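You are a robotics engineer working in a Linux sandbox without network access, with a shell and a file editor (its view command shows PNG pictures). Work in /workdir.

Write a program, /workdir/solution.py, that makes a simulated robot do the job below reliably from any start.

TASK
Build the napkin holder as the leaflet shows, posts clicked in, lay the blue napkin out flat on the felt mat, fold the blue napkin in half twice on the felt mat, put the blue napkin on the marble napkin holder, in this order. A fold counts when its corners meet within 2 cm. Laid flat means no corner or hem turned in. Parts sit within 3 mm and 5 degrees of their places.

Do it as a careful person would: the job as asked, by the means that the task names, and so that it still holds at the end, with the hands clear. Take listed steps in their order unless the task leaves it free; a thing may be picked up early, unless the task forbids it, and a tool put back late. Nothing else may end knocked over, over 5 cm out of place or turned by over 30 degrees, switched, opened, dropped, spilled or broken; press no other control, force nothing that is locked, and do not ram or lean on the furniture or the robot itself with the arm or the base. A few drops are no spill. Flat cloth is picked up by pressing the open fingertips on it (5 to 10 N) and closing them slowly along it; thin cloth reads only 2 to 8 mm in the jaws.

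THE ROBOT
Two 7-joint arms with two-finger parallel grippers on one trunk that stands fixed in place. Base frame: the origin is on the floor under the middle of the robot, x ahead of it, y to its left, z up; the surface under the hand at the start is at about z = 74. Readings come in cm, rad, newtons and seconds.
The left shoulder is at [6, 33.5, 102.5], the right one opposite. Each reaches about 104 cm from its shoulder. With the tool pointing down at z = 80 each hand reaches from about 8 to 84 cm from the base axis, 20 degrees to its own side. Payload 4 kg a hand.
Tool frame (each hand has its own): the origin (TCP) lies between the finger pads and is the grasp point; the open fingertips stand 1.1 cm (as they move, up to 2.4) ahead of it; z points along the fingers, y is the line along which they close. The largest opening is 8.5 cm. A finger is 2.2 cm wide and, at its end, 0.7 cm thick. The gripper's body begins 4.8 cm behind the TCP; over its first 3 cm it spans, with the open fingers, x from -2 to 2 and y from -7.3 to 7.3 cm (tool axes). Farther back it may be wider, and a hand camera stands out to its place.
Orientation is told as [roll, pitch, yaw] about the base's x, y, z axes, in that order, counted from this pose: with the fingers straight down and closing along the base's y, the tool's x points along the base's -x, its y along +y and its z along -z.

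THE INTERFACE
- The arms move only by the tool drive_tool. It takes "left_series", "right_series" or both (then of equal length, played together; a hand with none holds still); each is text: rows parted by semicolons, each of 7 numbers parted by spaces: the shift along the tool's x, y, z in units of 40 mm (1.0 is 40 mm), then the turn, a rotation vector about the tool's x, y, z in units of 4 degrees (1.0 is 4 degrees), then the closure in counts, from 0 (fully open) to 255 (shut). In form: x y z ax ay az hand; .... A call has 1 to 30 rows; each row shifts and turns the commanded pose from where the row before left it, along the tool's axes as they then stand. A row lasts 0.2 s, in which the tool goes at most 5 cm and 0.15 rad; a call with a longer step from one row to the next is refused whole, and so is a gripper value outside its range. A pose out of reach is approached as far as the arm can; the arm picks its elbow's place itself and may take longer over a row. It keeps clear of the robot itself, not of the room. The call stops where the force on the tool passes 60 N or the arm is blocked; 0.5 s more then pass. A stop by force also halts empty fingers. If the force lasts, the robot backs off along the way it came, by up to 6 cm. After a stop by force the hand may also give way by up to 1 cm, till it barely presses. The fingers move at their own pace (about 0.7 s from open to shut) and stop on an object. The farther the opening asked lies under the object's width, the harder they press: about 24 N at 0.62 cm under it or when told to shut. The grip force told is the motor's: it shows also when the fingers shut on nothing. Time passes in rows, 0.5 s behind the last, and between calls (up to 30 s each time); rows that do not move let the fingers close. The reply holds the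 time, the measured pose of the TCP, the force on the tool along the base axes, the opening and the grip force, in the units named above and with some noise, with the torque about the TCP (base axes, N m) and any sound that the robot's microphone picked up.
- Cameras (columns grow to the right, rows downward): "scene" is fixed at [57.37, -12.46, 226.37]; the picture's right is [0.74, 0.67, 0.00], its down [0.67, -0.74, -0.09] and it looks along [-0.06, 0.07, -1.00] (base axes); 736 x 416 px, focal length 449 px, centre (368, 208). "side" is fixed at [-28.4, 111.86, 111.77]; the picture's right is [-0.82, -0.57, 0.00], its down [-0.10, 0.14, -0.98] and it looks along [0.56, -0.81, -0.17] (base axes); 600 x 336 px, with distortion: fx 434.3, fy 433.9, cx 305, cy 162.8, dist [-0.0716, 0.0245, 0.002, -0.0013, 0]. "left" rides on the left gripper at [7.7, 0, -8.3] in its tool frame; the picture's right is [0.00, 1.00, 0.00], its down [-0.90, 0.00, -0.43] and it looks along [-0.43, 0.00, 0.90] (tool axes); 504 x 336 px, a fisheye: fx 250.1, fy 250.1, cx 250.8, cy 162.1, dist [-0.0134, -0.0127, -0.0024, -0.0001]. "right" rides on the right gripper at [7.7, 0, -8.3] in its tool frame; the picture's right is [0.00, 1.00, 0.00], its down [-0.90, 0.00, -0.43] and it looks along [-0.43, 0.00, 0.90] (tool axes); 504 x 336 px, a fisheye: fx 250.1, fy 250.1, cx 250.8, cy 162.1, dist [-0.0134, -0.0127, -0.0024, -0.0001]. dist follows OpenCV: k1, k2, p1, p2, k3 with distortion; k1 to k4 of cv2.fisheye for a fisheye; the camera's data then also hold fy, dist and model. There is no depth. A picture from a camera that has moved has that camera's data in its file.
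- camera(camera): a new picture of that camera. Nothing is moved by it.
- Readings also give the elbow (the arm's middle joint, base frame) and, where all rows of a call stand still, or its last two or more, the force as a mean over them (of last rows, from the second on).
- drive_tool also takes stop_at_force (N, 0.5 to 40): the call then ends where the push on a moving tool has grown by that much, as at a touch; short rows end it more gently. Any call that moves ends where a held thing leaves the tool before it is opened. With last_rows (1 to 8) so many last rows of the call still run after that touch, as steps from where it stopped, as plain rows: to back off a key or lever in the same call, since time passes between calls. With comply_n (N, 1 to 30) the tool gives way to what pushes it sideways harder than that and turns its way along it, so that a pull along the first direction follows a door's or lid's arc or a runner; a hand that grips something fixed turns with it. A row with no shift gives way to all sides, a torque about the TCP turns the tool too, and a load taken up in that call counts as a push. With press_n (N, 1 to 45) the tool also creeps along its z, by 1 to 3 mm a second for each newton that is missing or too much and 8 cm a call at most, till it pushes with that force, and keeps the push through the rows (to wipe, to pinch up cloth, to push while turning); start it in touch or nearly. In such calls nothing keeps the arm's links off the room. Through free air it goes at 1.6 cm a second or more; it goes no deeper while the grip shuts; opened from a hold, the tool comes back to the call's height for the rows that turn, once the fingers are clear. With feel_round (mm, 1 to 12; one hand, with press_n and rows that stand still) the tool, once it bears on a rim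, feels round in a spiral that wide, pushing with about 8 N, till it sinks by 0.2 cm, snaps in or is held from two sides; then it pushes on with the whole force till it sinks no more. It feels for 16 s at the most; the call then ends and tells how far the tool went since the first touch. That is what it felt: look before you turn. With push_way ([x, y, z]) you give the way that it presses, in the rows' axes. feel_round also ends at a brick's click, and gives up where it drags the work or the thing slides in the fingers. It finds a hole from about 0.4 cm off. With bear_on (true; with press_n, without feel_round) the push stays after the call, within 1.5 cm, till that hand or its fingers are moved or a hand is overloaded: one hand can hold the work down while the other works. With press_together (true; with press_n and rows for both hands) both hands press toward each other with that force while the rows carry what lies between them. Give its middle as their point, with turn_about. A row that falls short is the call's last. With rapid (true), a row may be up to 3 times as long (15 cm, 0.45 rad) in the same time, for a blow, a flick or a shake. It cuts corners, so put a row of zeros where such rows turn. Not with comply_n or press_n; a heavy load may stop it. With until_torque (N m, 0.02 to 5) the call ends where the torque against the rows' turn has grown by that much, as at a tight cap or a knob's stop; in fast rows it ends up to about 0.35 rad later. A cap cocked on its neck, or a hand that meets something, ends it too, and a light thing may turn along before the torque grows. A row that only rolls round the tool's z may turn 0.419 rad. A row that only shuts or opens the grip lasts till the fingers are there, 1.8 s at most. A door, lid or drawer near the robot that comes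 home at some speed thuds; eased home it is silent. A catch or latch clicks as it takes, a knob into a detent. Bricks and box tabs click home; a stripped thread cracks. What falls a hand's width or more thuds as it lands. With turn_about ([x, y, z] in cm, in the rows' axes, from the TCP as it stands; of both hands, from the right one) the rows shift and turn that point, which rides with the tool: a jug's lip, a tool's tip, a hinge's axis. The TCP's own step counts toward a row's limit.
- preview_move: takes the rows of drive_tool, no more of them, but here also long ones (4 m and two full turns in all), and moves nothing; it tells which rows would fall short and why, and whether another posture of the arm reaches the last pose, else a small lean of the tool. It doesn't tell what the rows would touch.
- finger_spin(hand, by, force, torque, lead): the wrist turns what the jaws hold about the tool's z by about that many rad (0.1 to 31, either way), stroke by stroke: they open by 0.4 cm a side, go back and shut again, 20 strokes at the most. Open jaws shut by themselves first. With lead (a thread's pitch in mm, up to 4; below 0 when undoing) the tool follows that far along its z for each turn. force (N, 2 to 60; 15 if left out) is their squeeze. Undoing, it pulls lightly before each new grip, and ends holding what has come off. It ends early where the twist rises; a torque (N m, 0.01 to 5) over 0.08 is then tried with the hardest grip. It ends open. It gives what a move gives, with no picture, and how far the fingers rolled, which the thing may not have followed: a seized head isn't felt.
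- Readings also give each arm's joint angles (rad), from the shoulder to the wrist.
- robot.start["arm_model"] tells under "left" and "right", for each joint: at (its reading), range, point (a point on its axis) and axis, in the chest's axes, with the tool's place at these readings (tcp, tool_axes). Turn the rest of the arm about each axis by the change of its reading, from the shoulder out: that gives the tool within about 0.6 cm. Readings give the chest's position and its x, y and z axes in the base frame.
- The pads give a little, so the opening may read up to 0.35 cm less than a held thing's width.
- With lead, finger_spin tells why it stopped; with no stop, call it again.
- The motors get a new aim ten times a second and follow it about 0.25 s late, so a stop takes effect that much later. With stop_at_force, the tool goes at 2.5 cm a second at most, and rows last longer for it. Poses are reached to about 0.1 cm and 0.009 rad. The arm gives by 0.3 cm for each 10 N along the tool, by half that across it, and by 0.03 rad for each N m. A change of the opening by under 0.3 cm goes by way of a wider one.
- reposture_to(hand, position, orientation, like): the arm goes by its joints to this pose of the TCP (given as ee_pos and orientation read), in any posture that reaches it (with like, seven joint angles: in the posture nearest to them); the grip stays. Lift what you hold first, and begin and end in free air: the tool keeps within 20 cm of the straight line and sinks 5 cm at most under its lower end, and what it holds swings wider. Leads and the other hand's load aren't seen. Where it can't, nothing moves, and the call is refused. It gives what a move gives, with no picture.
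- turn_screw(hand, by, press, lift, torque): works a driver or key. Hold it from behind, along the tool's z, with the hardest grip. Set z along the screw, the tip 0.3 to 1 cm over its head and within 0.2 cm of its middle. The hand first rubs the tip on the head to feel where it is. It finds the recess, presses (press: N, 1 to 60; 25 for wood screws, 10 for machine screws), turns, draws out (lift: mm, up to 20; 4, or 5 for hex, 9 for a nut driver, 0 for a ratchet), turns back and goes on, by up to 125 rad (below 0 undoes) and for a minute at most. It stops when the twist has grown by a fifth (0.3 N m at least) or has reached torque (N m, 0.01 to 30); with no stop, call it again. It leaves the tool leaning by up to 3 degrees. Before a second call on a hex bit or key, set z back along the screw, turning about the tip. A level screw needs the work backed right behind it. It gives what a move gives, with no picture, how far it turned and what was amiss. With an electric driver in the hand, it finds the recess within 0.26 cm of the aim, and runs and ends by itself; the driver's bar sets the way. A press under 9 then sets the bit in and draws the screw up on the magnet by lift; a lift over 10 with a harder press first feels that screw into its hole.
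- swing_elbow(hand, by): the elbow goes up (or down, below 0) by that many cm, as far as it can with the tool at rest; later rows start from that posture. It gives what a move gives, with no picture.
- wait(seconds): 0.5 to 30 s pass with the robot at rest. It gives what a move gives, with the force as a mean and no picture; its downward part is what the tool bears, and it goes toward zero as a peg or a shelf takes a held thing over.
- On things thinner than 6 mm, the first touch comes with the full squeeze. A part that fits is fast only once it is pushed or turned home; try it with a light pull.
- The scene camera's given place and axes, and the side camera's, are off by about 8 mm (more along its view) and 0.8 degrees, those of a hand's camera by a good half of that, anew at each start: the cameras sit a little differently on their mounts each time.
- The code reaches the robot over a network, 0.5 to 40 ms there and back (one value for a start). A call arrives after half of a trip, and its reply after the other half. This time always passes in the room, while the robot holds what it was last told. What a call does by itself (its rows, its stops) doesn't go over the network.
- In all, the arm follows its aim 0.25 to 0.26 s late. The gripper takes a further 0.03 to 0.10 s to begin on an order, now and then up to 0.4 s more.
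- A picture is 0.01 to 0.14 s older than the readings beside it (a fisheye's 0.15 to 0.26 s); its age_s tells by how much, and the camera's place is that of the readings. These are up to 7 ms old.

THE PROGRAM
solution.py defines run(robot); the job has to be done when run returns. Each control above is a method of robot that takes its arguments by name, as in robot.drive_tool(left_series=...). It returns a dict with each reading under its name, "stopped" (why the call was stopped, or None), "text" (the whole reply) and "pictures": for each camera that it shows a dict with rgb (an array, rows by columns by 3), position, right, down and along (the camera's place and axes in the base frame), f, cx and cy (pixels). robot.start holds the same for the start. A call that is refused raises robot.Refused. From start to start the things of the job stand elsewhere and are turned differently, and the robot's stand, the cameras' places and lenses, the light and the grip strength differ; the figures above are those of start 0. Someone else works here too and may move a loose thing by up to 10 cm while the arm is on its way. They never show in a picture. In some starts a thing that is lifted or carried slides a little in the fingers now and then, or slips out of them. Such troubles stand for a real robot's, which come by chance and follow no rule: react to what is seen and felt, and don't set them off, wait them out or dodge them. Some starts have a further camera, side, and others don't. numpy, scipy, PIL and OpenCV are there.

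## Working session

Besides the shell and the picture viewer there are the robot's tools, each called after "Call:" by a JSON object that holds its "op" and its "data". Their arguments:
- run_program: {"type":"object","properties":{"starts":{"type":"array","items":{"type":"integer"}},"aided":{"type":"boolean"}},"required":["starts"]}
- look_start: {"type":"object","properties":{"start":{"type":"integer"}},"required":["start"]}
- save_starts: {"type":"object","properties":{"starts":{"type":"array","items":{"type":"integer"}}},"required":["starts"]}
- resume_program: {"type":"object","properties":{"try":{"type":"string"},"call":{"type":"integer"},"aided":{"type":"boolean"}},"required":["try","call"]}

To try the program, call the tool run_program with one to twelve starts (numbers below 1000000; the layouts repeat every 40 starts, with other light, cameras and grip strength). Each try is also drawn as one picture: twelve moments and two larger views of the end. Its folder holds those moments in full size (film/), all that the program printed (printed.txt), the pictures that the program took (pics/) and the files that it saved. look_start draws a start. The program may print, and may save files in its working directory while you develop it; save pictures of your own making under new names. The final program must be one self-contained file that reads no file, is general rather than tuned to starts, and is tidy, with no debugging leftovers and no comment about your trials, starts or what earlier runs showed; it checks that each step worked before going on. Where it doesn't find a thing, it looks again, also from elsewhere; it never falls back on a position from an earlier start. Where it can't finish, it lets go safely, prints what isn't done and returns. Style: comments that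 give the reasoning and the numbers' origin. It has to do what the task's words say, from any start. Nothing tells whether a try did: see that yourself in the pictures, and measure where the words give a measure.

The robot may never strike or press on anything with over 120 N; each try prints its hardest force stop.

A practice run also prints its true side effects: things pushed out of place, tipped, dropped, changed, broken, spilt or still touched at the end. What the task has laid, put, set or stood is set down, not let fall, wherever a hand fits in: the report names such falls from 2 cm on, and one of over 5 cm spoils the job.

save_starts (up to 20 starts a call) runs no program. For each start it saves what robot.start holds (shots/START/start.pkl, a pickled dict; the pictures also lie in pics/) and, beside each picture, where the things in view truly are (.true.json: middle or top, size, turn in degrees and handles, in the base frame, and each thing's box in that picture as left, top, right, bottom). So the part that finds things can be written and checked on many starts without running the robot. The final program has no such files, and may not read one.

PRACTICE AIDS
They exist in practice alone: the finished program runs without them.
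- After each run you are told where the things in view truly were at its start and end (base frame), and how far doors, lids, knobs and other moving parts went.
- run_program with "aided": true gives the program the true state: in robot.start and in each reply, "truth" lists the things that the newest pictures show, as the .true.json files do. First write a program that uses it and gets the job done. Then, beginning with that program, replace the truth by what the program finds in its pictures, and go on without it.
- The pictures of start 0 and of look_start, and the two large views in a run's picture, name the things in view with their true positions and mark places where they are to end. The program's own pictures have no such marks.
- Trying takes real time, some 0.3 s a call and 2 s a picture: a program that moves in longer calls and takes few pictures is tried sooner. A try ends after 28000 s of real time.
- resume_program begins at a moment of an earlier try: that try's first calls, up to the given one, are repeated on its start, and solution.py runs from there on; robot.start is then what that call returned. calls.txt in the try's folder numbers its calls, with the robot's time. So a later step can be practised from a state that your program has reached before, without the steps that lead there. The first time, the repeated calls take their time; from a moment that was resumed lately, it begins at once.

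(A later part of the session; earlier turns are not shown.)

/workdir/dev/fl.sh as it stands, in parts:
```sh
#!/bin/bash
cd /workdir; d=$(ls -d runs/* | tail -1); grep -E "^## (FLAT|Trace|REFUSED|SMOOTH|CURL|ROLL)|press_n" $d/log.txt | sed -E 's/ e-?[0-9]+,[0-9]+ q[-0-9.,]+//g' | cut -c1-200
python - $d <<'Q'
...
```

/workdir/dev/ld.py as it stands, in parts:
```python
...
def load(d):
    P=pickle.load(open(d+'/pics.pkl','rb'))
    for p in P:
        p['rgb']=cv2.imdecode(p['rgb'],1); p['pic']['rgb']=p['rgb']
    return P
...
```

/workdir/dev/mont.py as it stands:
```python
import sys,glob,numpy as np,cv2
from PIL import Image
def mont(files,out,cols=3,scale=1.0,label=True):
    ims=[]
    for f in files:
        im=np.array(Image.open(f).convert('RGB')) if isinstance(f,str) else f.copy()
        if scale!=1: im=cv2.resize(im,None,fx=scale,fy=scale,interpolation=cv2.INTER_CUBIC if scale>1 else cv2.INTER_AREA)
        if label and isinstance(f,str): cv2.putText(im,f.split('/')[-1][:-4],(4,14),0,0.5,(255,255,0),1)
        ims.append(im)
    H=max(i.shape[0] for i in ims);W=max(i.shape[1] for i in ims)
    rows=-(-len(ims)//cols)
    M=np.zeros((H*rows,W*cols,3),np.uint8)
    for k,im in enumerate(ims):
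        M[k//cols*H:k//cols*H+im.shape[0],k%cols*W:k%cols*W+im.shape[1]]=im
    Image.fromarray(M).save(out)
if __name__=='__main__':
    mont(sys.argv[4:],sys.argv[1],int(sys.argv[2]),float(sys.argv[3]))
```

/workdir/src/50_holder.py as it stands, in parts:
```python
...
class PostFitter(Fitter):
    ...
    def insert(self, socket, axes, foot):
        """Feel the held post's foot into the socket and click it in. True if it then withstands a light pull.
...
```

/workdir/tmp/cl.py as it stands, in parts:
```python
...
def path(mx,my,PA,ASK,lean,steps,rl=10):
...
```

```bash
cd /workdir; L=runs/082_start13/log.txt; n=$(grep -n "## HELD" $L | head -1 | cut -d: -f1); sed -n "$n,+22p" $L | grep -v LOOK | sed -E 's/ e-?[0-9]+,[0-9]+ q[-0-9.,]+//; s/\| L \[38[^|]*//' | cut -c1-200; python - <<'P'
import sys; sys.path.insert(0,'dev')
from ld import *
P=load('runs/082_start14')
print([(p['n'],p['cam']) for p in P[30:42]])
mont([P[k]['rgb'] for k in (33,37,38,39)],'tmp/a.png',2)
for k in (34,35,37,38):
    print([(t['centre'],t.get('turn'),t.get('size')) for t in P[k]['truth'] if 'rail' in t['name']])
P
```

```text
## HELD [48.58, -54.9, 82.36] [0.01, -0.02, 1.0] T[48.5, -55.0, 82.5]
## SOCKET [41.79, -61.56] [41.92, -61.63]
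45 70.2 (72) drive  | R [48.77, -55.19, 83.11] [0.0, -13.7, -119.6] F[0.7, 0.5, -0.1] o1.36/41 head pan, tilt: [-0.161, 0.932]
46 71.7 (74) drive  | R [41.92, -61.97, 83.04] [0.0, -13.7, -119.7] F[0.0, 0.3, 0.8] o1.36/0 head pan, tilt: [-0.161, 0.932]
47 72.6 (76) drive {'stop_at_force': 2.5} | R [41.74, -61.86, 82.91] [-0.2, -13.9, -119.6] F[-3.0, 3.0, -1.2] o1.31/41 head pan, tilt: [-0.161, 0.932] / heard: snap / stopped in row 2 (right hand): FO
## INSERT False T[41.8, -61.7, 79.5]
48 73.6 (77) drive {'stop_at_force': 8} | R [41.74, -61.86, 82.89] [-0.2, -13.9, -119.7] F[-2.2, 1.7, -1.7] o1.31/41 head pan, tilt: [-0.161, 0.932] / stopped in row 3 (right hand): FORCE
49 77.0 (81) drive  | R [47.71, -56.55, 83.44] [2.4, -14.1, 124.2] F[-9.8, -10.8, 4.5] o1.50/39 head pan, tilt: [-0.161, 0.932] / heard: pop
50 78.0 (82) wait {'seconds': 0.5} | R [48.74, -54.94, 83.1] [0.0, -14.8, 125.3] F[-0.8, -0.6, -0.2] o0.00/33 e-45,132 q0.3,-0.3,1.2,-0.2 head pan, tilt: [-0.161, 0.932]
51 pic#11 right ([[52.2, 19.8, 74.3], [62.4, 10.1, 74.2], [63.7, 29.8, 75.2], [56.5, 33.0, 74.1]], 0.19)
## HELD False False T[45.5, -55.6, 76.7]
52 79.3 (85) drive  | R [48.74, -54.93, 83.1] [0.0, -14.8, 125.3] F[-0.6, 0.2, -0.3] o3.03/0 head pan, tilt: [-0.161, 0.932]
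53 80.6 (86) drive  | R [48.59, -55.09, 89.97] [0.0, -14.8, 125.3] F[-0.1, -0.9, 0.2] o3.03/0 head pan, tilt: [-0.161, 0.932]
54 82.9 (88) drive  | R [50.83, -44.01, 100.06] [0.2, 10.2, -179.8] F[-0.2, 0.0, -0.2] o8.52/0 head pan, tilt: [-0.161, 0.932]
55 83.9 (89) wait {'seconds': 0.5} | R [50.83, -44.01, 100.06] [0.2, 10.1, -179.9] F[-0.4, -0.1, -0.7] o8.52/0 e-36,143 q0.1,-0.1,1.0,0.3 head pan, tilt: [-0.161, 0.932]
56 pic#12 right ([[52.2, 19.8, 74.3], [62.4, 10.1, 74.2], [63.7, 29.8, 75.2], [56.5, 33.0, 74.1]], 0.19)
57 85.0 (91) drive  | R [50.85, -50.96, 99.99] [0.1, 10.1, -179.9] F[-0.1, -0.9, 0.0] o8.52/0 head pan, tilt: [-0.161, 0.932]
58 86.0 (92) wait {'seconds': 0.5} | R [50.87, -50.91, 100.01] [0.0, 10.1, -179.8] F[-0.3, -0.9, 0.6] o8.52/0 e-38,142 q0.1,-0.1,1.0,0.5 head pan, tilt: [-0.161, 0.932]
59 pic#13 right ([[52.2, 19.8, 74.3], [62.4, 10.1, 74.2], [63.7, 29.8, 75.2], [56.5, 33.0, 74.1]], 0.19)
## LYING [(0.83, [45.2, -56.6], 76)] T[[45.5, -55.6, 76.7], [72.4, -43.0, 78.3], [72.8, -48.5, 78.3], [73.1, -54.0, 78.3]]
[(206, 'right'), (209, 'right'), (222, 'right'), (225, 'right'), (228, 'right'), (257, 'right'), (260, 'right'), (263, 'right'), (266, 'right'), (269, 'right'), (272, 'right'), (282, 'right')]
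[([54.2, -16.3, 75.0], None, [25.2, 1.7, 1.0]), ([52.9, -28.8, 75.0], None, [25.2, 1.7, 1.0])]
[([82.5, -21.8, 74.8], None, [25.2, 1.7, 1.0]), ([74.9, -21.8, 75.0], None, [25.2, 1.7, 1.0])]
[([82.5, -21.8, 74.8], None, [25.2, 1.7, 1.0]), ([74.9, -21.8, 75.0], None, [25.2, 1.7, 1.0])]
[([82.5, -21.8, 74.8], None, [25.2, 1.7, 1.0]), ([74.9, -21.8, 75.0], None, [25.2, 1.7, 1.0])]
```

View /workdir/tmp/a.png

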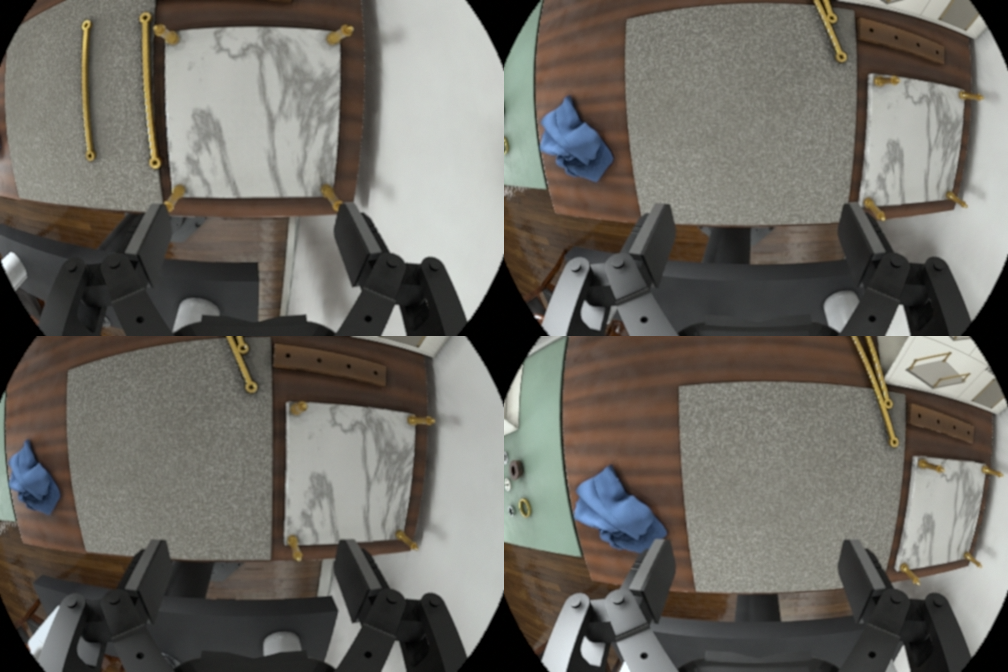

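```bash
cd /workdir; grep -H "## FOLDED" runs/0[6-8]*_start*/log.txt | sed -E 's/runs\/([0-9]+)_start([0-9]+)\/log.txt:## FOLDED\?/\1_\2/; s/T\[\[.*\]\] [0-9.]+//' | awk '{print}' | cut -c1-130; cat src/37_outline.py
```

```text
065_3 3 [18.7, 36.83] 0.98 2.15  gaps[0.2, 0.3, 36.5, 36.7, 36.7, 36.9]
065_3 30 [19.04, 19.19] 1.04 0.42  gaps[0.7, 0.8, 1.1, 1.2, 1.3, 2.0]
067_3 3 [18.69, 36.84] 0.98 2.16  gaps[0.2, 0.3, 36.5, 36.7, 36.7, 36.9]
067_3 31 [18.6, 19.2] 1.04 0.60  gaps[0.5, 1.0, 1.0, 1.0, 1.6, 1.8]
067_3 64 [18.96, 18.72] 1.02 0.97  gaps[0.1, 1.0, 1.1, 2.8, 3.0, 3.1]
068_3 22 [18.51, 18.72] 0.95 1.31  gaps[1.4, 1.9, 2.1, 2.1, 4.0, 4.0]
073_3 42 [18.99, 18.3] 1.02 0.45  gaps[0.6, 1.1, 1.2, 1.3, 1.4, 1.7]
074_11 330 [18.49, 36.91] 0.98 1.62  gaps[0.2, 0.4, 36.4, 36.5, 36.8, 36.9]
074_11 359 [19.67, 18.96] 1.00 1.85  gaps[0.2, 3.4, 3.4, 17.2, 17.2, 18.6]
074_11 398 [20.02, 18.49] 1.06 1.74  gaps[2.0, 3.0, 3.2, 15.9, 16.7, 19.0]
074_12 376 [18.47, 37.68] 1.00 1.58  gaps[0.3, 1.5, 36.2, 36.4, 36.5, 36.7]
074_12 405 [18.61, 18.48] 1.00 0.44  gaps[0.2, 0.2, 0.4, 1.5, 1.5, 1.7]
074_12 443 [18.75, 18.49] 1.01 0.44  gaps[0.4, 0.6, 0.7, 0.8, 0.9, 1.1]
074_2 400 [18.55, 36.94] 1.00 1.66  gaps[0.2, 0.3, 36.7, 36.7, 36.7, 36.7]
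074_2 429 [18.93, 18.45] 1.03 0.62  gaps[1.0, 1.0, 1.4, 1.7, 2.0, 2.1]
074_2 468 [18.68, 18.87] 1.02 1.07  gaps[0.6, 0.8, 1.2, 1.5, 1.6, 1.7]
074_5 341 [18.5, 36.6] 0.97 1.61  gaps[0.1, 0.6, 36.5, 36.5, 36.6, 36.6]
074_5 370 [19.05, 18.58] 1.02 0.84  gaps[0.1, 0.4, 0.5, 1.4, 1.4, 1.4]
074_5 409 [18.66, 18.68] 1.01 0.76  gaps[0.4, 0.7, 0.9, 1.0, 1.3, 1.4]
080_11 28 [18.55, 18.87] 1.01 1.83  gaps[0.1, 0.9, 1.0, 1.2, 1.2, 1.3]
081_11 31 [18.7, 19.02] 1.03 0.74  gaps[0.1, 0.1, 0.2, 0.7, 0.8, 0.8]
082_0 512 [18.65, 37.9] 1.01 1.88 0  gaps[2.0, 2.2, 35.0, 36.5, 36.8, 38.3]
082_0 539 [20.32, 28.69] 1.54 1.47 877  gaps[2.1, 2.8, 18.3, 19.4, 19.9, 21.2]
082_1 349 [18.72, 36.39] 0.98 1.33 0  gaps[0.2, 0.5, 36.1, 36.3, 36.4, 36.6]
082_1 378 [19.95, 35.5] 1.75 2.72 741  gaps[0.3, 2.3, 33.1, 33.4, 34.2, 34.5]
082_15 363 [18.45, 37.15] 0.99 1.56 0  gaps[0.2, 0.6, 36.6, 36.8, 36.8, 37.0]
082_15 392 [20.64, 29.9] 1.55 1.68 47  gaps[0.7, 0.7, 16.4, 16.7, 16.8, 17.1]
082_3 384 [18.43, 36.75] 0.98 1.99 0  gaps[0.4, 0.6, 36.5, 36.5, 36.8, 36.8]
082_3 411 [20.84, 27.15] 1.43 2.63 1015  gaps[0.6, 4.9, 20.1, 20.3, 25.0, 25.1]
082_4 668 [18.55, 37.08] 1.00 1.77 0  gaps[0.2, 0.6, 36.5, 36.7, 36.8, 37.0]
082_4 701 [18.78, 19.1] 1.03 0.74 42  gaps[0.3, 0.6, 0.7, 3.3, 3.3, 3.5]
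082_6 506 [18.59, 37.06] 1.00 2.03 0  gaps[0.6, 0.6, 36.1, 36.5, 36.6, 37.0]
082_6 536 [19.0, 18.67] 1.03 0.68 0  gaps[0.6, 0.6, 0.8, 0.8, 1.2, 1.4]
082_6 576 [19.19, 18.38] 1.01 0.98 0  gaps[0.4, 0.7, 0.7, 2.5, 2.6, 2.9]
082_8 629 [18.62, 37.08] 1.00 2.12 0  gaps[0.4, 0.4, 36.1, 36.5, 36.5, 36.9]
082_8 658 [20.24, 29.36] 1.52 1.38 878  gaps[0.4, 9.4, 15.7, 16.0, 22.2, 22.6]

# ---------------------------------------------------------------------------------------------
# Finding the napkin
# ---------------------------------------------------------------------------------------------

EDGE = 36.6  # the napkin's edge, measured lying flat
Corner = namedtuple("Corner", "xy inward angle")


class Outline:
    """The napkin's outline as seen from straight above."""

    def __init__(self, grid, mask, unseen, view, z):
        self.grid, self.mask, self.view, self.z = grid, mask, view, z
        self.cells = grid.place(np.argwhere(mask))
        self.middle = self.cells.mean(0)
        self.share = len(self.cells) * grid.step ** 2 / EDGE ** 2  # of the flat napkin's area
        rim = max(cv2.findContours(mask.astype(np.uint8), cv2.RETR_EXTERNAL, cv2.CHAIN_APPROX_NONE)[0], key=len)
        rim = ndimage.gaussian_filter1d(grid.place(rim[:, 0, ::-1]), 1.5, axis=0, mode="wrap")
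        run = np.r_[0, np.cumsum(np.linalg.norm(np.diff(rim, axis=0), axis=1))]
        self.rim = np.stack([np.interp(np.arange(0, run[-1], 0.1), run, rim[:, k]) for k in (0, 1)], axis=1)
        self.cut = self.rim[grid.sample(ndimage.binary_dilation(unseen, iterations=3), self.rim) > 0.5]

    def covers(self, xy):
        return self.grid.sample(self.mask, np.atleast_2d(xy)) > 0.5

    @cached_property
    def corners(self):
        """Where the rim turns outward sharply, judged over 4 cm to either side."""
        before, after = (np.roll(self.rim, k, axis=0) - self.rim for k in (40, -40))
        before, after = (v / np.maximum(np.linalg.norm(v, axis=1, keepdims=True), 1e-9) for v in (before, after))
        angle = np.arccos(np.clip((before * after).sum(1), -1, 1))
        inward = before + after
        inward /= np.maximum(np.linalg.norm(inward, axis=1, keepdims=True), 1e-9)
        angle[~self.covers(self.rim + inward * 1.2)] = math.pi
        sharpest = (angle == ndimage.minimum_filter1d(angle, 61, mode="wrap")) & (angle < 135 * DEG)
        return [Corner(self.rim[k], inward[k], angle[k]) for k in np.flatnonzero(sharpest)]

    @cached_property
    def box(self):
        """The smallest rectangle round the outline, turned less than 45 degrees from the base's axes."""
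        middle, _, degrees = cv2.minAreaRect(self.rim.astype(np.float32))
        return Frame(middle, wrap(degrees * DEG, math.pi / 2))

    @cached_property
    def size(self):
        return np.ptp(self.box.local(self.rim), axis=0)

    def end(self, ahead, left):
        """The point of the rim that reaches farthest into one corner of that rectangle."""
        return self.rim[np.argmax(self.box.local(self.rim) @ (ahead, left))]

    @cached_property
    def ends(self):
        return np.array([self.end(*signs) for signs in ((1, 1), (-1, 1), (-1, -1), (1, -1))])

    def nearest(self, xy):
        return self.rim[np.argmin(np.linalg.norm(self.rim - xy, axis=1))]

    @cached_property
    def strays(self):
        """How far each point of the rim lies inside the straight lines between the four ends."""
        return np.min([(self.rim - a) @ left_of(unit(b - a)) for a, b in zip(self.ends, np.roll(self.ends, -1, axis=0))], axis=0)

    @cached_property
    def dent(self):
        return float(self.strays.max())

    def has_corner(self, xy, within, least, most):
        """Whether there is a corner near a place with an angle between these, in degrees."""
        return any(norm(corner.xy - xy) < within and least < corner.angle / DEG < most for corner in self.corners)

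    @cached_property
    def inner_edges(self):
        """Points over 1.8 cm inside the rim where a hem or a fold shows.

        Brightness changes by 1.4 e-folds a cm or more across those, by 0.5 at most on mere waves.
        """
        grid = Grid(self.box.middle, self.size / 2 + 2, 0.08)
        flat, known = self.view.flatten(self.view.rgb.sum(2), grid, self.z)
        slope = np.hypot(*np.gradient(np.log(grid.blur(flat, 0.13) + 3), grid.step))
        depth = ndimage.distance_transform_edt(self.covers(grid.points()) & known) * grid.step
        return grid.place(np.argwhere((slope > 0.85) & (depth > 1.8)))

    def tip(self, direction):
        """The corner that stands out farthest in a direction."""
        end = self.rim[np.argmax(self.rim @ direction)]
        near = [corner for corner in self.corners if norm(corner.xy - end) < 3]
        if near:
            return min(near, key=lambda corner: norm(corner.xy - end))
        return Corner(end, unit(self.cells[np.linalg.norm(self.cells - end, axis=1) < 5].mean(0) - end), 150 * DEG)


def find_napkin(views, near, half, z):
    """The outline of the largest blue patch on the level z, or None."""
    grid = Grid(near, half, 0.15 if np.max(half) > 15 else 0.08)
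    flats = [view.flatten(view.blue, grid, z) for view in views]
    least = np.min([np.where(known, flat, 9) for flat, known in flats], axis=0)
    blue = grid.blur(np.where(least > 8, 0, np.clip(least, 0, 1)), 0.12) > 0.5
    labels, count = ndimage.label(ndimage.binary_opening(blue, iterations=1))
    if count == 0:
        return None
    mask = ndimage.binary_fill_holes(labels == 1 + np.argmax(np.bincount(labels.ravel())[1:]))
    return Outline(grid, mask, least > 8, views[0], z) if mask.sum() * grid.step ** 2 > 6 else None
```

```bash
cd /workdir; L=runs/082_start6/log.txt; sed -n '/^536 /,$p' $L | grep -v -e LOOK -e "pic#" | sed -E 's/ e-?[0-9]+,[0-9]+ q[-0-9.,]+//g' | cut -c1-250 | head -60
```

```text
## OUTLINE 0.26 [4.59, 10.7] [19.0, 18.67] 3.57 0.02 [97, 94, 98, 99] T[[43.4, 11.3, 74.8], [43.0, 10.9, 74.8], [42.7, 10.5, 75.4], [43.8, 10.9, 74.7]] 0.26
## FOLDED? 536 [19.0, 18.67] 1.03 0.68 0 T[[43.4, 11.3, 74.8], [43.0, 10.9, 74.8], [42.7, 10.5, 75.4], [43.8, 10.9, 74.7]] 0.26 gaps[0.6, 0.6, 0.8, 0.8, 1.2, 1.4]
537 842.7 (1910) repos  | L [44.05, 2.45, 93.97] [0.1, 19.7, 179.9] F[0.2, 0.6, -0.3] o8.51/0 
538 847.8 (1915) drive  | L [44.75, -6.55, 83.73] [3.4, -25.2, 1.7] F[0.4, -0.1, 0.2] o3.65/0 
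539 850.9 (1918) drive  | R [57.93, -18.48, 91.05] [0.3, -4.9, -176.4] F[0.1, -0.4, -0.5] o8.53/0 
540 852.6 (1920) drive  | R [53.45, -5.51, 81.65] [1.1, -5.3, -176.6] F[-0.4, 0.6, 0.3] o7.72/0 
541 854.5 (1922) drive  | R [53.81, -5.5, 77.62] [1.4, -5.1, -176.6] F[0.4, 0.3, 0.0] o7.72/0 
542 855.9 (1926) drive {'stop_at_force': 2} | R [53.78, -5.48, 76.31] [1.3, -5.1, -176.6] F[0.4, -0.4, 1.1] o7.72/0 stopped in row 4 (right hand): FORCE
543 857.3 (1933) drive {'press_n': 2} | R [53.63, -4.04, 76.26] [1.3, -5.0, -176.6] F[0.8, -1.1, 2.3] o7.78/0 
544 858.6 (1938) drive {'press_n': 5.5, 'bear_on': True} | R [53.62, -3.87, 76.16] [1.0, -4.9, -176.5] F[0.3, 0.2, 3.7] o7.78/2 
## PINNED T[[43.4, 11.3, 74.8], [43.0, 11.0, 74.9], [42.7, 10.9, 75.1], [43.8, 10.9, 74.7]] 0.25 gaps[0.4, 0.5, 0.6, 0.8, 0.9, 1.2]
546 859.4 (1941) drive  | L [44.79, -6.51, 82.67] [3.3, -25.1, 1.8] F[-1.1, 0.4, -0.4] o3.65/0 
547 860.5 (1945) drive  | L [44.77, -6.43, 78.2] [3.4, -25.2, 1.8] F[-0.4, 0.5, 0.4] o3.65/0 
548 861.9 (1952) drive {'stop_at_force': 3} | L [44.83, -6.54, 77.23] [3.4, -25.2, 1.8] F[0.9, -0.9, 1.4] o3.65/0 stopped in row 4 (left hand): FORCE
549 864.8 (1967) drive {'press_n': 5} | L [44.78, -4.32, 77.39] [3.1, -25.5, 1.8] F[-1.6, -2.6, 4.9] o0.62/8 
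550 865.9 (1974) drive  | L [44.68, -4.17, 77.57] [3.3, -25.4, 1.7] F[-0.3, -0.8, 0.2] o0.57/6 
## PINCHED {'l': 0.57}
## HELP T[[43.4, 11.3, 74.9], [43.0, 11.0, 74.9], [42.8, 11.0, 75.1], [43.8, 11.0, 74.7]] 0.23 gaps[0.3, 0.5, 0.5, 0.7, 0.8, 1.1]
552 868.1 (1986) drive  | L [45.53, -1.04, 82.22] [3.3, -25.4, 1.7] F[-0.2, 0.0, 0.2] o0.57/6 
553 871.4 (2005) drive  | R [53.47, -0.3, 77.2] [1.5, -5.2, -176.9] F[0.5, -2.3, 3.6] o0.29/32 
## SHUT 0.57 0.29 T[[43.3, 11.9, 74.8], [42.9, 11.6, 74.8], [42.6, 11.6, 75.2], [43.6, 11.4, 74.7]] 0.2 gaps[0.5, 0.5, 0.6, 0.7, 0.9, 1.1]
557 872.7 (2014) drive  | L [45.53, -1.05, 82.2] [3.3, -25.4, 1.7] F[0.5, -0.7, -1.2] o2.57/0 
558 877.9 (2040) drive  | L [42.03, -1.33, 88.33] [3.3, -25.3, 1.7] F[-0.2, -0.2, -0.2] o2.57/0 left hand out of reach, approached as far as the arm can: row 4 (row 4: the arm would meet the robot's body; short by 1.0 cm and 0.0 rad)
559 878.6 (2045) drive  | L [42.05, -1.34, 88.3] [3.4, -25.3, 1.7] F[0.0, 0.3, 0.6] o2.57/0 left hand out of reach, approached as far as the arm can: row 1 (row 1: the arm would meet the other arm; short by 1.8 cm and 0.0 rad)
## REFUSED reposture_to it found no way there; nothing moved
561 879.6 (2052) swing {'by': 20} | L [42.04, -1.33, 88.3] [3.4, -25.3, 1.7] F[-0.2, 0.0, -0.1] o2.57/0 left hand out of reach, approached as far as the arm can: row 1
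562 884.5 (2085) drive  | L [37.96, 43.99, 105.95] [0.3, -0.3, -179.8] F[0.0, 0.2, -0.3] o8.53/0 
563 889.9 (2120) drive  | R [43.46, -21.04, 102.41] [0.3, 0.0, -179.8] F[0.1, -0.9, 0.2] o0.29/31 
## STAGE T[[36.3, -22.3, 85.6], [36.9, -20.5, 85.4], [38.5, -15.4, 86.5], [36.3, -22.6, 86.0]] 0.07 gaps[0.5, 1.9, 2.3, 5.5, 7.3, 7.5]
565 894.2 (2150) drive  | R [22.34, -44.58, 88.81] [-24.9, -0.4, -90.1] F[0.3, 0.5, 0.2] o0.29/31 
## STAGE T[[23.5, -47.0, 71.3], [23.0, -48.1, 71.2], [21.1, -52.3, 73.1], [24.2, -47.3, 71.6]] 0.09 gaps[0.8, 1.2, 1.5, 5.0, 6.1, 6.1]
567 899.6 (2191) drive  | R [47.22, -44.53, 78.95] [0.1, -0.5, -90.2] F[-0.3, -0.3, -0.8] o0.29/31 
## STAGE T[[32.7, -51.1, 75.9], [32.7, -51.5, 76.0], [33.6, -54.1, 76.2], [33.4, -51.4, 75.8]] 0.21 gaps[0.4, 0.7, 0.8, 2.7, 2.8, 3.1]
## DOWN3 568 T[[32.7, -51.1, 75.9], [32.7, -51.5, 76.0], [33.6, -54.1, 76.2], [33.4, -51.4, 75.8]] 0.21 gaps[0.4, 0.7, 0.8, 2.7, 2.8, 3.1]
572 902.0 (2209) drive  | R [54.09, -44.48, 86.46] [-15.0, -0.4, -90.0] F[-0.2, 1.0, -0.6] o2.07/0 
573 902.9 (2210) drive  | R [54.09, -44.36, 91.86] [-14.9, -0.4, -90.0] F[1.1, 0.4, -0.8] o2.07/0 
574 905.8 (2213) drive  | R [36.48, -45.07, 95.88] [0.2, 20.3, 179.9] F[-0.4, -0.2, 0.2] o8.48/0 
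575 906.9 (2214) wait {'seconds': 0.5} | L [38.0, 44.01, 106.0] [0.2, -0.3, 180.0] F[1.3, 0.5, -0.1] o8.53/0 | R [36.51, -45.07, 95.87] [0.3, 20.1, -179.9] F[0.9, 0.0, 0.1] o8.48/0 
## PUT [-1.08, -0.0] -1.61
## FOLDED? 576 [19.19, 18.38] 1.01 0.98 0 T[[32.7, -51.1, 75.9], [32.6, -51.5, 76.0], [33.5, -53.9, 76.1], [33.3, -51.4, 75.8]] 0.25 gaps[0.4, 0.7, 0.7, 2.5, 2.6, 2.9]
577 912.3 (2220) repos  | L [38.03, 43.99, 105.96] [0.2, -0.3, -180.0] F[0.1, -0.2, 0.4] o8.53/0 
578 913.0 (2221) drive  | L [38.05, 44.0, 105.96] [0.1, 0.2, -180.0] F[0.2, 0.8, 0.0] o8.53/0 
579 914.7 (2222) drive  | R [29.85, -33.84, 103.89] [0.7, 0.1, 179.7] F[-1.1, 0.1, 0.1] o8.48/0 
## END 579
```

```bash
cd /workdir; for s in 0 1 3 4 6 8 15; do echo "== $s"; grep -E "^## (PINNED|SHUT|DOWN2)" runs/082_start$s/log.txt | head -3 | sed -E 's/gaps.*//' | cut -c1-150; done; grep -E "^## (PINNED|SHUT|DOWN2)" runs/081*/log.txt | sed -E 's/gaps.*//'; L=runs/082_start4/log.txt; sed -n '/^668 /,/^701 /p' $L | grep -v -e LOOK -e "pic#" -e "^##" | sed -E 's/ e-?[0-9]+,[0-9]+ q[-0-9.,]+//g' | cut -c1-200 | head -24
```

```text
== 0
## PINNED T[[42.9, -15.3, 74.6], [43.9, 21.5, 74.6], [45.3, 22.9, 74.6], [42.8, -12.7, 75.7]] 0.51 
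## SHUT 0.13 0.20 T[[44.3, -14.1, 74.7], [43.7, 21.3, 74.6], [45.2, 22.8, 74.6], [43.4, -13.0, 74.8]] 0.43 
## DOWN2 526 T[[44.1, -1.0, 82.4], [43.5, 20.7, 74.6], [44.9, 22.2, 74.6], [48.0, 2.9, 75.9]] 0.35 
== 1
## PINNED T[[47.3, -18.0, 74.7], [48.2, -19.5, 74.6], [47.8, 17.1, 74.6], [47.9, 16.9, 74.7]] 0.49 
## SHUT 0.18 0.19 T[[47.6, -17.9, 75.0], [49.5, -17.0, 74.6], [47.7, 17.1, 74.6], [47.9, 16.9, 74.7]] 0.4 
## DOWN2 363 T[[47.6, -10.1, 81.7], [49.8, -9.9, 81.0], [47.7, 16.9, 74.6], [47.8, 16.6, 74.7]] 0.37 
== 3
## PINNED T[[43.6, 21.8, 74.6], [44.0, 21.8, 74.9], [42.9, -13.9, 74.7], [43.1, -15.0, 74.6]] 0.5 
## SHUT 0.34 0.24 T[[43.5, 21.7, 74.6], [44.0, 21.7, 74.9], [43.0, -13.5, 75.0], [43.7, -13.1, 76.0]] 0.42 
## DOWN2 398 T[[43.5, 21.7, 74.6], [44.0, 21.7, 74.9], [42.8, -0.7, 83.6], [43.7, -1.0, 84.3]] 0.34 
== 4
## PINNED T[[43.4, 11.6, 74.6], [42.9, 11.3, 74.6], [43.6, -24.9, 74.6], [43.5, -24.8, 74.6]] 0.5 
## SHUT 0.20 0.21 T[[43.4, 11.6, 74.6], [42.9, 11.3, 74.6], [44.4, -24.2, 76.0], [45.8, -23.8, 74.6]] 0.4 
## DOWN2 685 T[[43.4, 11.5, 74.6], [42.9, 11.2, 74.6], [42.9, 10.4, 76.4], [45.4, 7.2, 76.8]] 0.25 
== 6
## PINNED T[[43.5, 11.4, 75.0], [43.4, -24.2, 74.7], [43.8, -25.1, 74.6], [43.9, 11.1, 74.9]] 0.5 
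## SHUT 0.18 0.20 T[[43.5, 11.4, 75.0], [44.0, -23.4, 76.0], [44.9, -24.3, 75.7], [43.9, 11.1, 74.9]] 0.42 
## DOWN2 520 T[[43.4, 11.3, 74.9], [43.5, 10.2, 76.3], [43.3, 8.8, 76.8], [43.8, 10.9, 74.8]] 0.26 
== 8
## PINNED T[[42.9, -19.8, 74.6], [42.7, -18.6, 74.6], [43.8, 17.0, 74.7], [43.9, 16.7, 74.6]] 0.5 
## SHUT 0.17 0.23 T[[44.0, -18.7, 75.7], [43.5, -17.8, 76.0], [43.8, 17.0, 74.7], [43.9, 16.7, 74.6]] 0.42 
## DOWN2 643 T[[43.3, -6.4, 83.8], [43.6, -6.0, 84.3], [43.7, 16.6, 74.7], [43.8, 16.2, 74.6]] 0.36 
== 15
## PINNED T[[42.9, -19.0, 74.7], [43.3, -19.8, 74.6], [43.4, 17.0, 74.6], [43.4, 16.8, 75.2]] 0.49 
## SHUT 0.22 0.21 T[[43.3, -18.4, 75.7], [43.7, -18.2, 75.9], [43.2, 16.8, 74.6], [43.3, 16.5, 75.2]] 0.41 
## DOWN2 377 T[[43.1, -5.5, 84.0], [43.6, -6.2, 84.2], [43.1, 16.3, 74.6], [43.2, 16.1, 75.2]] 0.34 
## PINNED T[[44.4, 17.1, 74.7], [44.3, 17.0, 74.9], [42.9, -18.3, 74.6], [43.4, -19.8, 74.6]] 0.5 
## SHUT 0.20 0.18 T[[44.2, 16.9, 74.7], [44.2, 16.8, 74.9], [43.2, -18.1, 75.1], [43.7, -17.7, 75.9]] 0.41 
## DOWN2 17 T[[44.1, 16.6, 74.7], [44.2, 16.6, 74.9], [44.3, 16.0, 75.5], [44.3, 15.6, 76.4]] 0.26 
669 1035.9 (2275) drive  | R [60.75, -23.41, 78.3] [-9.8, 0.0, -89.2] F[0.6, -0.4, 0.0] o0.21/20 head pan, tilt: [-0.122, 0.929]
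670 1038.3 (2284) drive  | L [45.42, -11.42, 83.59] [-0.1, 20.1, -153.8] F[0.2, -0.6, 0.5] o4.91/0 head pan, tilt: [-0.122, 0.929]
671 1039.8 (2290) drive  | L [47.01, -25.39, 82.38] [1.9, 20.0, -153.0] F[-0.8, 0.1, 0.0] o4.91/0 head pan, tilt: [-0.122, 0.929]
672 1041.1 (2295) drive  | L [47.09, -25.49, 78.05] [1.9, 19.9, -153.0] F[-0.4, 0.3, 0.2] o4.91/0 head pan, tilt: [-0.122, 0.929]
673 1042.4 (2304) drive {'stop_at_force': 2} | L [47.18, -25.55, 77.11] [1.8, 19.9, -153.0] F[-0.8, 0.5, 1.3] o4.97/1 head pan, tilt: [-0.122, 0.929] / stopped in row 3 (left hand): FORCE
674 1043.5 (2314) drive {'press_n': 2} | L [46.78, -24.64, 77.04] [1.9, 19.9, -153.0] F[0.4, -0.4, -0.1] o4.91/0 head pan, tilt: [-0.122, 0.929]
675 1044.8 (2321) drive {'press_n': 5.5, 'bear_on': True} | L [46.81, -24.69, 76.96] [1.8, 19.9, -153.1] F[-1.8, -0.6, 5.5] o4.99/1 head pan, tilt: [-0.122, 0.929]
677 1048.8 (2343) drive  | R [53.73, -13.03, 85.01] [0.0, -4.9, -179.2] F[-1.1, -1.3, 0.5] o0.21/20 head pan, tilt: [-0.122, 0.929]
678 1051.5 (2354) drive  | L [45.87, -22.38, 77.21] [2.0, 20.1, -153.0] F[1.2, -0.3, 2.5] o0.63/3 head pan, tilt: [-0.122, 0.929]
679 1052.6 (2359) drive  | L [45.87, -22.38, 77.21] [2.0, 20.1, -153.0] F[2.2, 0.2, 3.1] o0.63/3 head pan, tilt: [-0.122, 0.929]
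680 1053.7 (2362) drive  | L [45.79, -22.35, 77.27] [2.0, 20.1, -153.1] F[0.9, 0.7, 1.5] o0.63/3 head pan, tilt: [-0.122, 0.929]
681 1055.3 (2369) drive  | L [45.86, -22.41, 77.61] [2.0, 19.9, -153.1] F[1.4, 0.6, 3.2] o0.20/20 head pan, tilt: [-0.122, 0.929]
685 1061.3 (2408) drive  | L [44.89, 10.34, 78.18] [26.2, 28.4, 166.8] F[1.2, -0.3, -0.7] o0.17/19 | R [58.55, 10.38, 78.59] [-0.2, 0.0, 90.9] F[-0.7, 0.6, -0.1] o0.21/20 head pan, tilt: [-0.122, 0.92
689 1063.1 (2420) drive  | L [44.86, 13.21, 79.01] [26.2, 28.4, 166.9] F[-0.5, -0.5, 0.5] o2.02/0 head pan, tilt: [-0.122, 0.929]
690 1064.3 (2425) drive  | L [44.8, 13.42, 85.9] [26.1, 28.4, 166.8] F[0.0, -0.4, 0.2] o2.02/0 head pan, tilt: [-0.122, 0.929]
691 1065.8 (2430) drive  | R [61.09, 10.54, 78.72] [-0.2, 0.0, 90.9] F[-1.1, 0.1, 0.3] o2.04/0 head pan, tilt: [-0.122, 0.929]
692 1066.9 (2432) drive  | R [60.36, 9.94, 85.6] [-0.3, 0.0, 90.9] F[0.2, -0.6, 0.0] o2.04/0 head pan, tilt: [-0.122, 0.929]
693 1068.0 (2433) drive  | R [58.88, 8.95, 91.94] [-0.3, 0.0, 90.9] F[0.5, -0.2, -0.3] o2.04/0 head pan, tilt: [-0.122, 0.929]
694 1071.4 (2436) drive  | R [51.13, -45.27, 104.1] [0.1, 10.2, -179.9] F[0.0, 0.5, 0.1] o8.52/0 head pan, tilt: [-0.122, 0.929]
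695 1072.4 (2437) wait {'seconds': 0.5} | L [44.75, 13.42, 85.92] [26.2, 28.4, 166.8] F[0.3, 0.1, -0.7] o2.02/0 | R [51.12, -45.25, 103.99] [0.2, 10.2, 179.9] F[0.5, 0.6, -0.2] o8.52/0 head pan, tilt:
697 1074.3 (2440) drive  | L [44.71, 13.44, 87.97] [26.1, 28.4, 166.8] F[0.0, -0.1, -0.5] o2.02/0 head pan, tilt: [-0.122, 0.929]
698 1084.6 (2447) repos  | L [44.7, 13.43, 88.02] [26.0, 28.5, 166.6] F[0.4, 0.2, -0.1] o2.02/0 head pan, tilt: [-0.122, 0.929]
699 1088.3 (2449) drive  | L [43.89, 2.25, 93.83] [0.1, 19.9, -179.4] F[-0.4, 0.1, 0.5] o8.51/0 head pan, tilt: [-0.122, 0.929]
700 1089.3 (2450) wait {'seconds': 0.5} | L [43.89, 2.24, 93.83] [0.1, 19.9, -179.4] F[-0.5, -0.1, -0.1] o8.51/0 | R [51.12, -45.24, 103.99] [0.2, 10.2, 179.9] F[1.0, 0.9, -0.6] o8.52/0 head pan, tilt
```

```bash
cd /workdir; python - <<'P'
import sys,re; sys.path.insert(0,'dev')
from ld import *
ims=[]
for s in (1,4,6):
    d='runs/082_start%d'%s; L=open(d+'/log.txt').read().split('\n')
    i=[k for k,l in enumerate(L) if l.startswith('## SHUT')][0]
    ns=[int(l.split()[0]) for l in L[i-3:i] if 'pic#' in l and 'scene' not in l]
    i=[k for k,l in enumerate(L) if l.startswith('## DOWN2')][0]
    ns+=[int(l.split()[0]) for l in L[i-3:i] if 'pic#' in l and ' left' in l]
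    P={p['n']:p for p in load(d)}
    ims+=[P[n]['rgb'] for n in ns]
mont(ims,'tmp/a.png',3)
P
```

```text
(no output)
```

View /workdir/tmp/a.png

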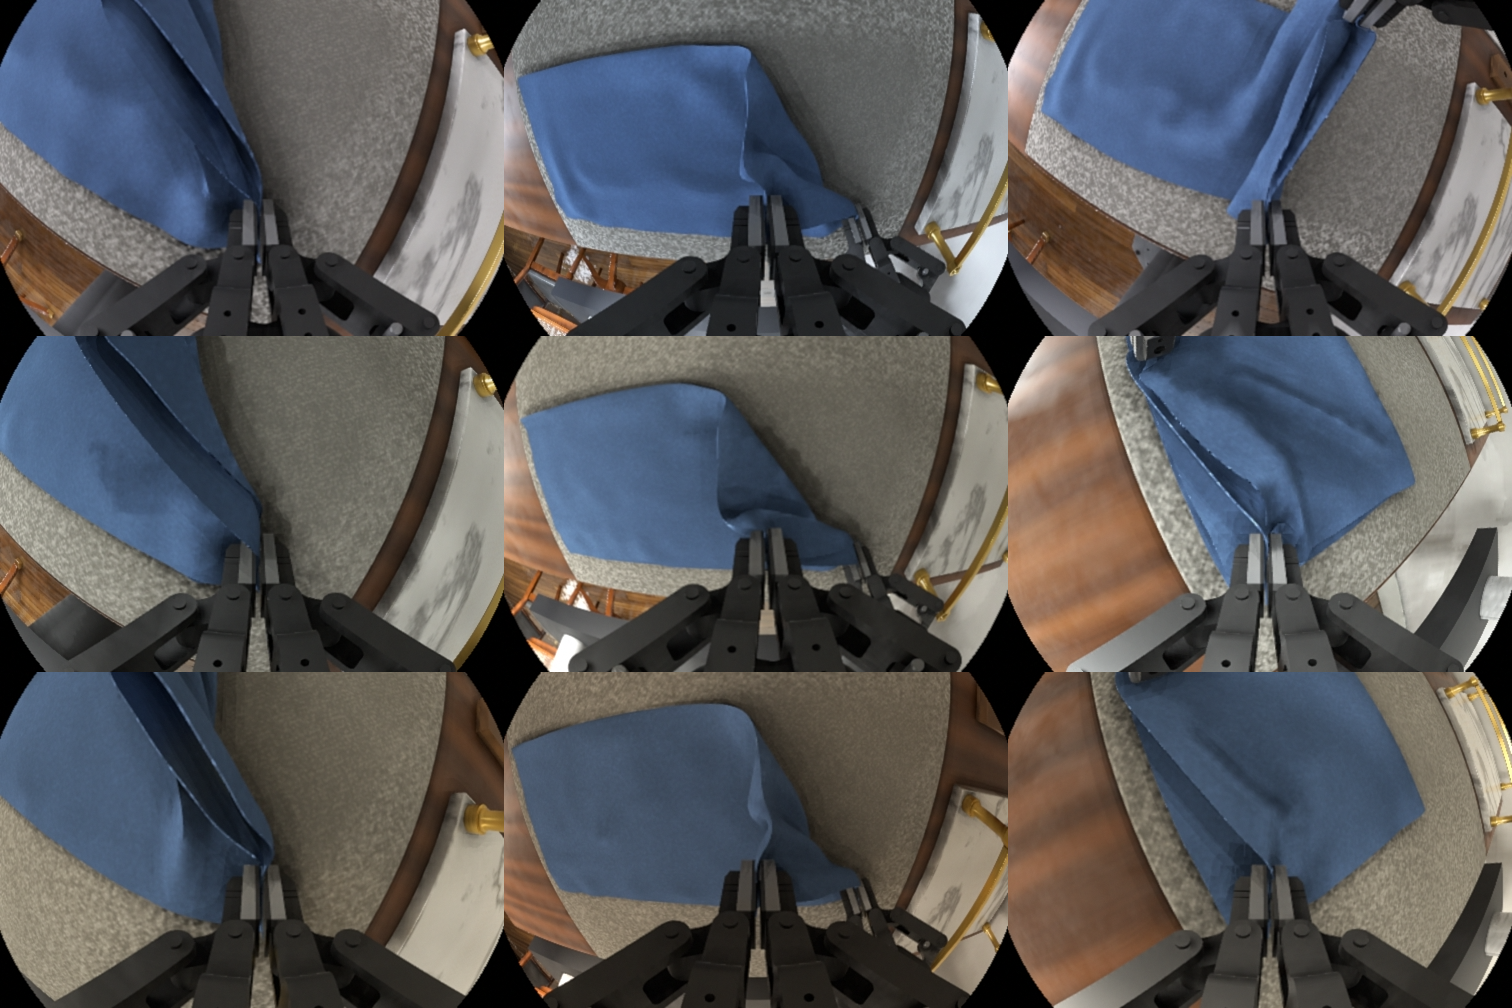

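```bash
cd /workdir; python - <<'P'
import glob,re
import collections
rows=[]
for f in sorted(glob.glob('runs/082_*/log.txt')+glob.glob('runs/074_*/log.txt')):
    L=[l for l in open(f).read().split('\n')]
    for i,l in enumerate(L):
        if l.startswith('## PINCHED'):
            for h in re.findall(r"'([lr])'",l):
                seq=[]
                for m in L[i-2:i+14]:
                    g=re.search(r'\| %s \[[^|]*? o([0-9.]+)/([0-9]+)'%h.upper(),m)
                    if g and ' drive' in m: seq.append((float(g[1]),int(g[2])))
                rows.append((f[5:-8],h,seq[:6]))
low=[r for r in rows if len(r[2])>1 and r[2][1][1]<14]
print(len(rows),len(low))
for r in low[:30]: print(r)
print(collections.Counter(round(r[2][1][0],1) for r in rows if len(r[2])>1 and r[2][1][1]>=14))
P
```

```text
202 29
('074_start0', 'l', [(0.32, 6), (0.26, 4), (0.21, 4), (0.21, 3), (0.21, 4)])
('074_start0', 'r', [(0.38, 7), (0.18, 3), (0.18, 3), (0.18, 3), (0.18, 4)])
('074_start11', 'l', [(0.63, 10), (0.53, 6), (0.46, 4), (2.55, 0), (2.55, 0), (2.55, 0)])
('074_start12', 'r', [(0.34, 5), (0.28, 4), (0.28, 3), (0.28, 2), (0.28, 3)])
('074_start12', 'l', [(0.66, 6), (0.56, 3), (0.56, 4), (2.58, 0), (2.58, 0), (2.58, 0)])
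('074_start2', 'r', [(0.49, 3), (0.44, 3), (0.19, 22), (0.19, 23), (0.19, 23)])
('074_start2', 'l', [(0.24, 9), (0.21, 10), (0.23, 10), (0.21, 10), (0.21, 10), (0.21, 10)])
('074_start5', 'r', [(0.22, 5), (0.22, 5), (0.22, 5), (0.22, 5), (0.22, 5)])
('074_start7', 'l', [(0.24, 6), (0.23, 4), (0.23, 4), (0.23, 4), (3.64, 0), (3.64, 0)])
('074_start7', 'l', [(0.27, 7), (0.2, 6), (0.2, 7), (0.2, 7), (0.2, 7), (0.2, 7)])
('074_start7', 'l', [(0.25, 6), (0.25, 6), (0.25, 6), (0.25, 6), (0.25, 6), (0.25, 6)])
('082_start0', 'l', [(0.4, 7), (0.28, 4), (0.2, 2), (0.2, 2)])
('082_start0', 'l', [(0.42, 8), (0.33, 5), (0.19, 3), (0.19, 3), (2.1, 0), (2.03, 0)])
('082_start0', 'l', [(0.45, 5), (0.41, 4), (0.21, 24), (0.21, 24), (0.21, 24)])
('082_start1', 'l', [(0.73, 25), (0.33, 13), (0.14, 9), (0.14, 10), (0.14, 9), (0.14, 9)])
('082_start1', 'l', [(0.35, 6), (0.26, 3), (0.21, 30), (0.21, 30), (0.21, 30), (0.21, 30)])
('082_start1', 'r', [(0.41, 9), (0.32, 6), (0.24, 4), (0.24, 3), (0.24, 3), (0.24, 4)])
('082_start10', 'r', [(0.69, 8), (0.6, 3), (0.14, 31), (0.14, 31), (0.14, 31)])
('082_start3', 'r', [(0.24, 9), (0.24, 8), (0.24, 8), (0.24, 9), (0.24, 9)])
('082_start3', 'l', [(0.21, 5), (0.21, 5), (0.21, 5), (0.21, 5), (0.21, 5), (0.21, 5)])
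('082_start3', 'l', [(0.22, 9), (0.21, 10), (0.21, 9), (0.21, 9), (0.21, 8), (0.21, 9)])
('082_start3', 'r', [(0.24, 8), (0.24, 8), (0.24, 8), (0.24, 8), (0.24, 8), (0.24, 8)])
('082_start3', 'r', [(0.55, 16), (0.25, 9), (0.25, 10), (0.25, 9), (0.25, 9), (0.25, 9)])
('082_start3', 'r', [(0.24, 6), (0.24, 6), (0.24, 6), (0.24, 6), (0.24, 6), (0.24, 6)])
('082_start4', 'r', [(0.0, 12), (0.0, 13), (0.0, 12), (4.25, 0), (4.24, 0), (4.24, 0)])
('082_start4', 'r', [(0.33, 2), (0.33, 2), (0.28, 2), (0.3, 2), (0.3, 2), (0.3, 2)])
('082_start6', 'l', [(0.62, 8), (0.57, 6), (0.57, 6), (2.57, 0), (2.57, 0), (2.57, 0)])
('082_start7', 'l', [(0.24, 5), (0.24, 5), (0.24, 5), (0.24, 5), (3.61, 0), (3.61, 0)])
('082_start7', 'l', [(0.25, 5), (0.25, 5), (0.25, 5), (0.25, 5), (0.25, 5), (0.25, 5)])
Counter({0.2: 153, 0.1: 7, 0.3: 4, 1.1: 2, 0.4: 2, 0.6: 2, 0.7: 1, 0.0: 1, 0.8: 1})
```

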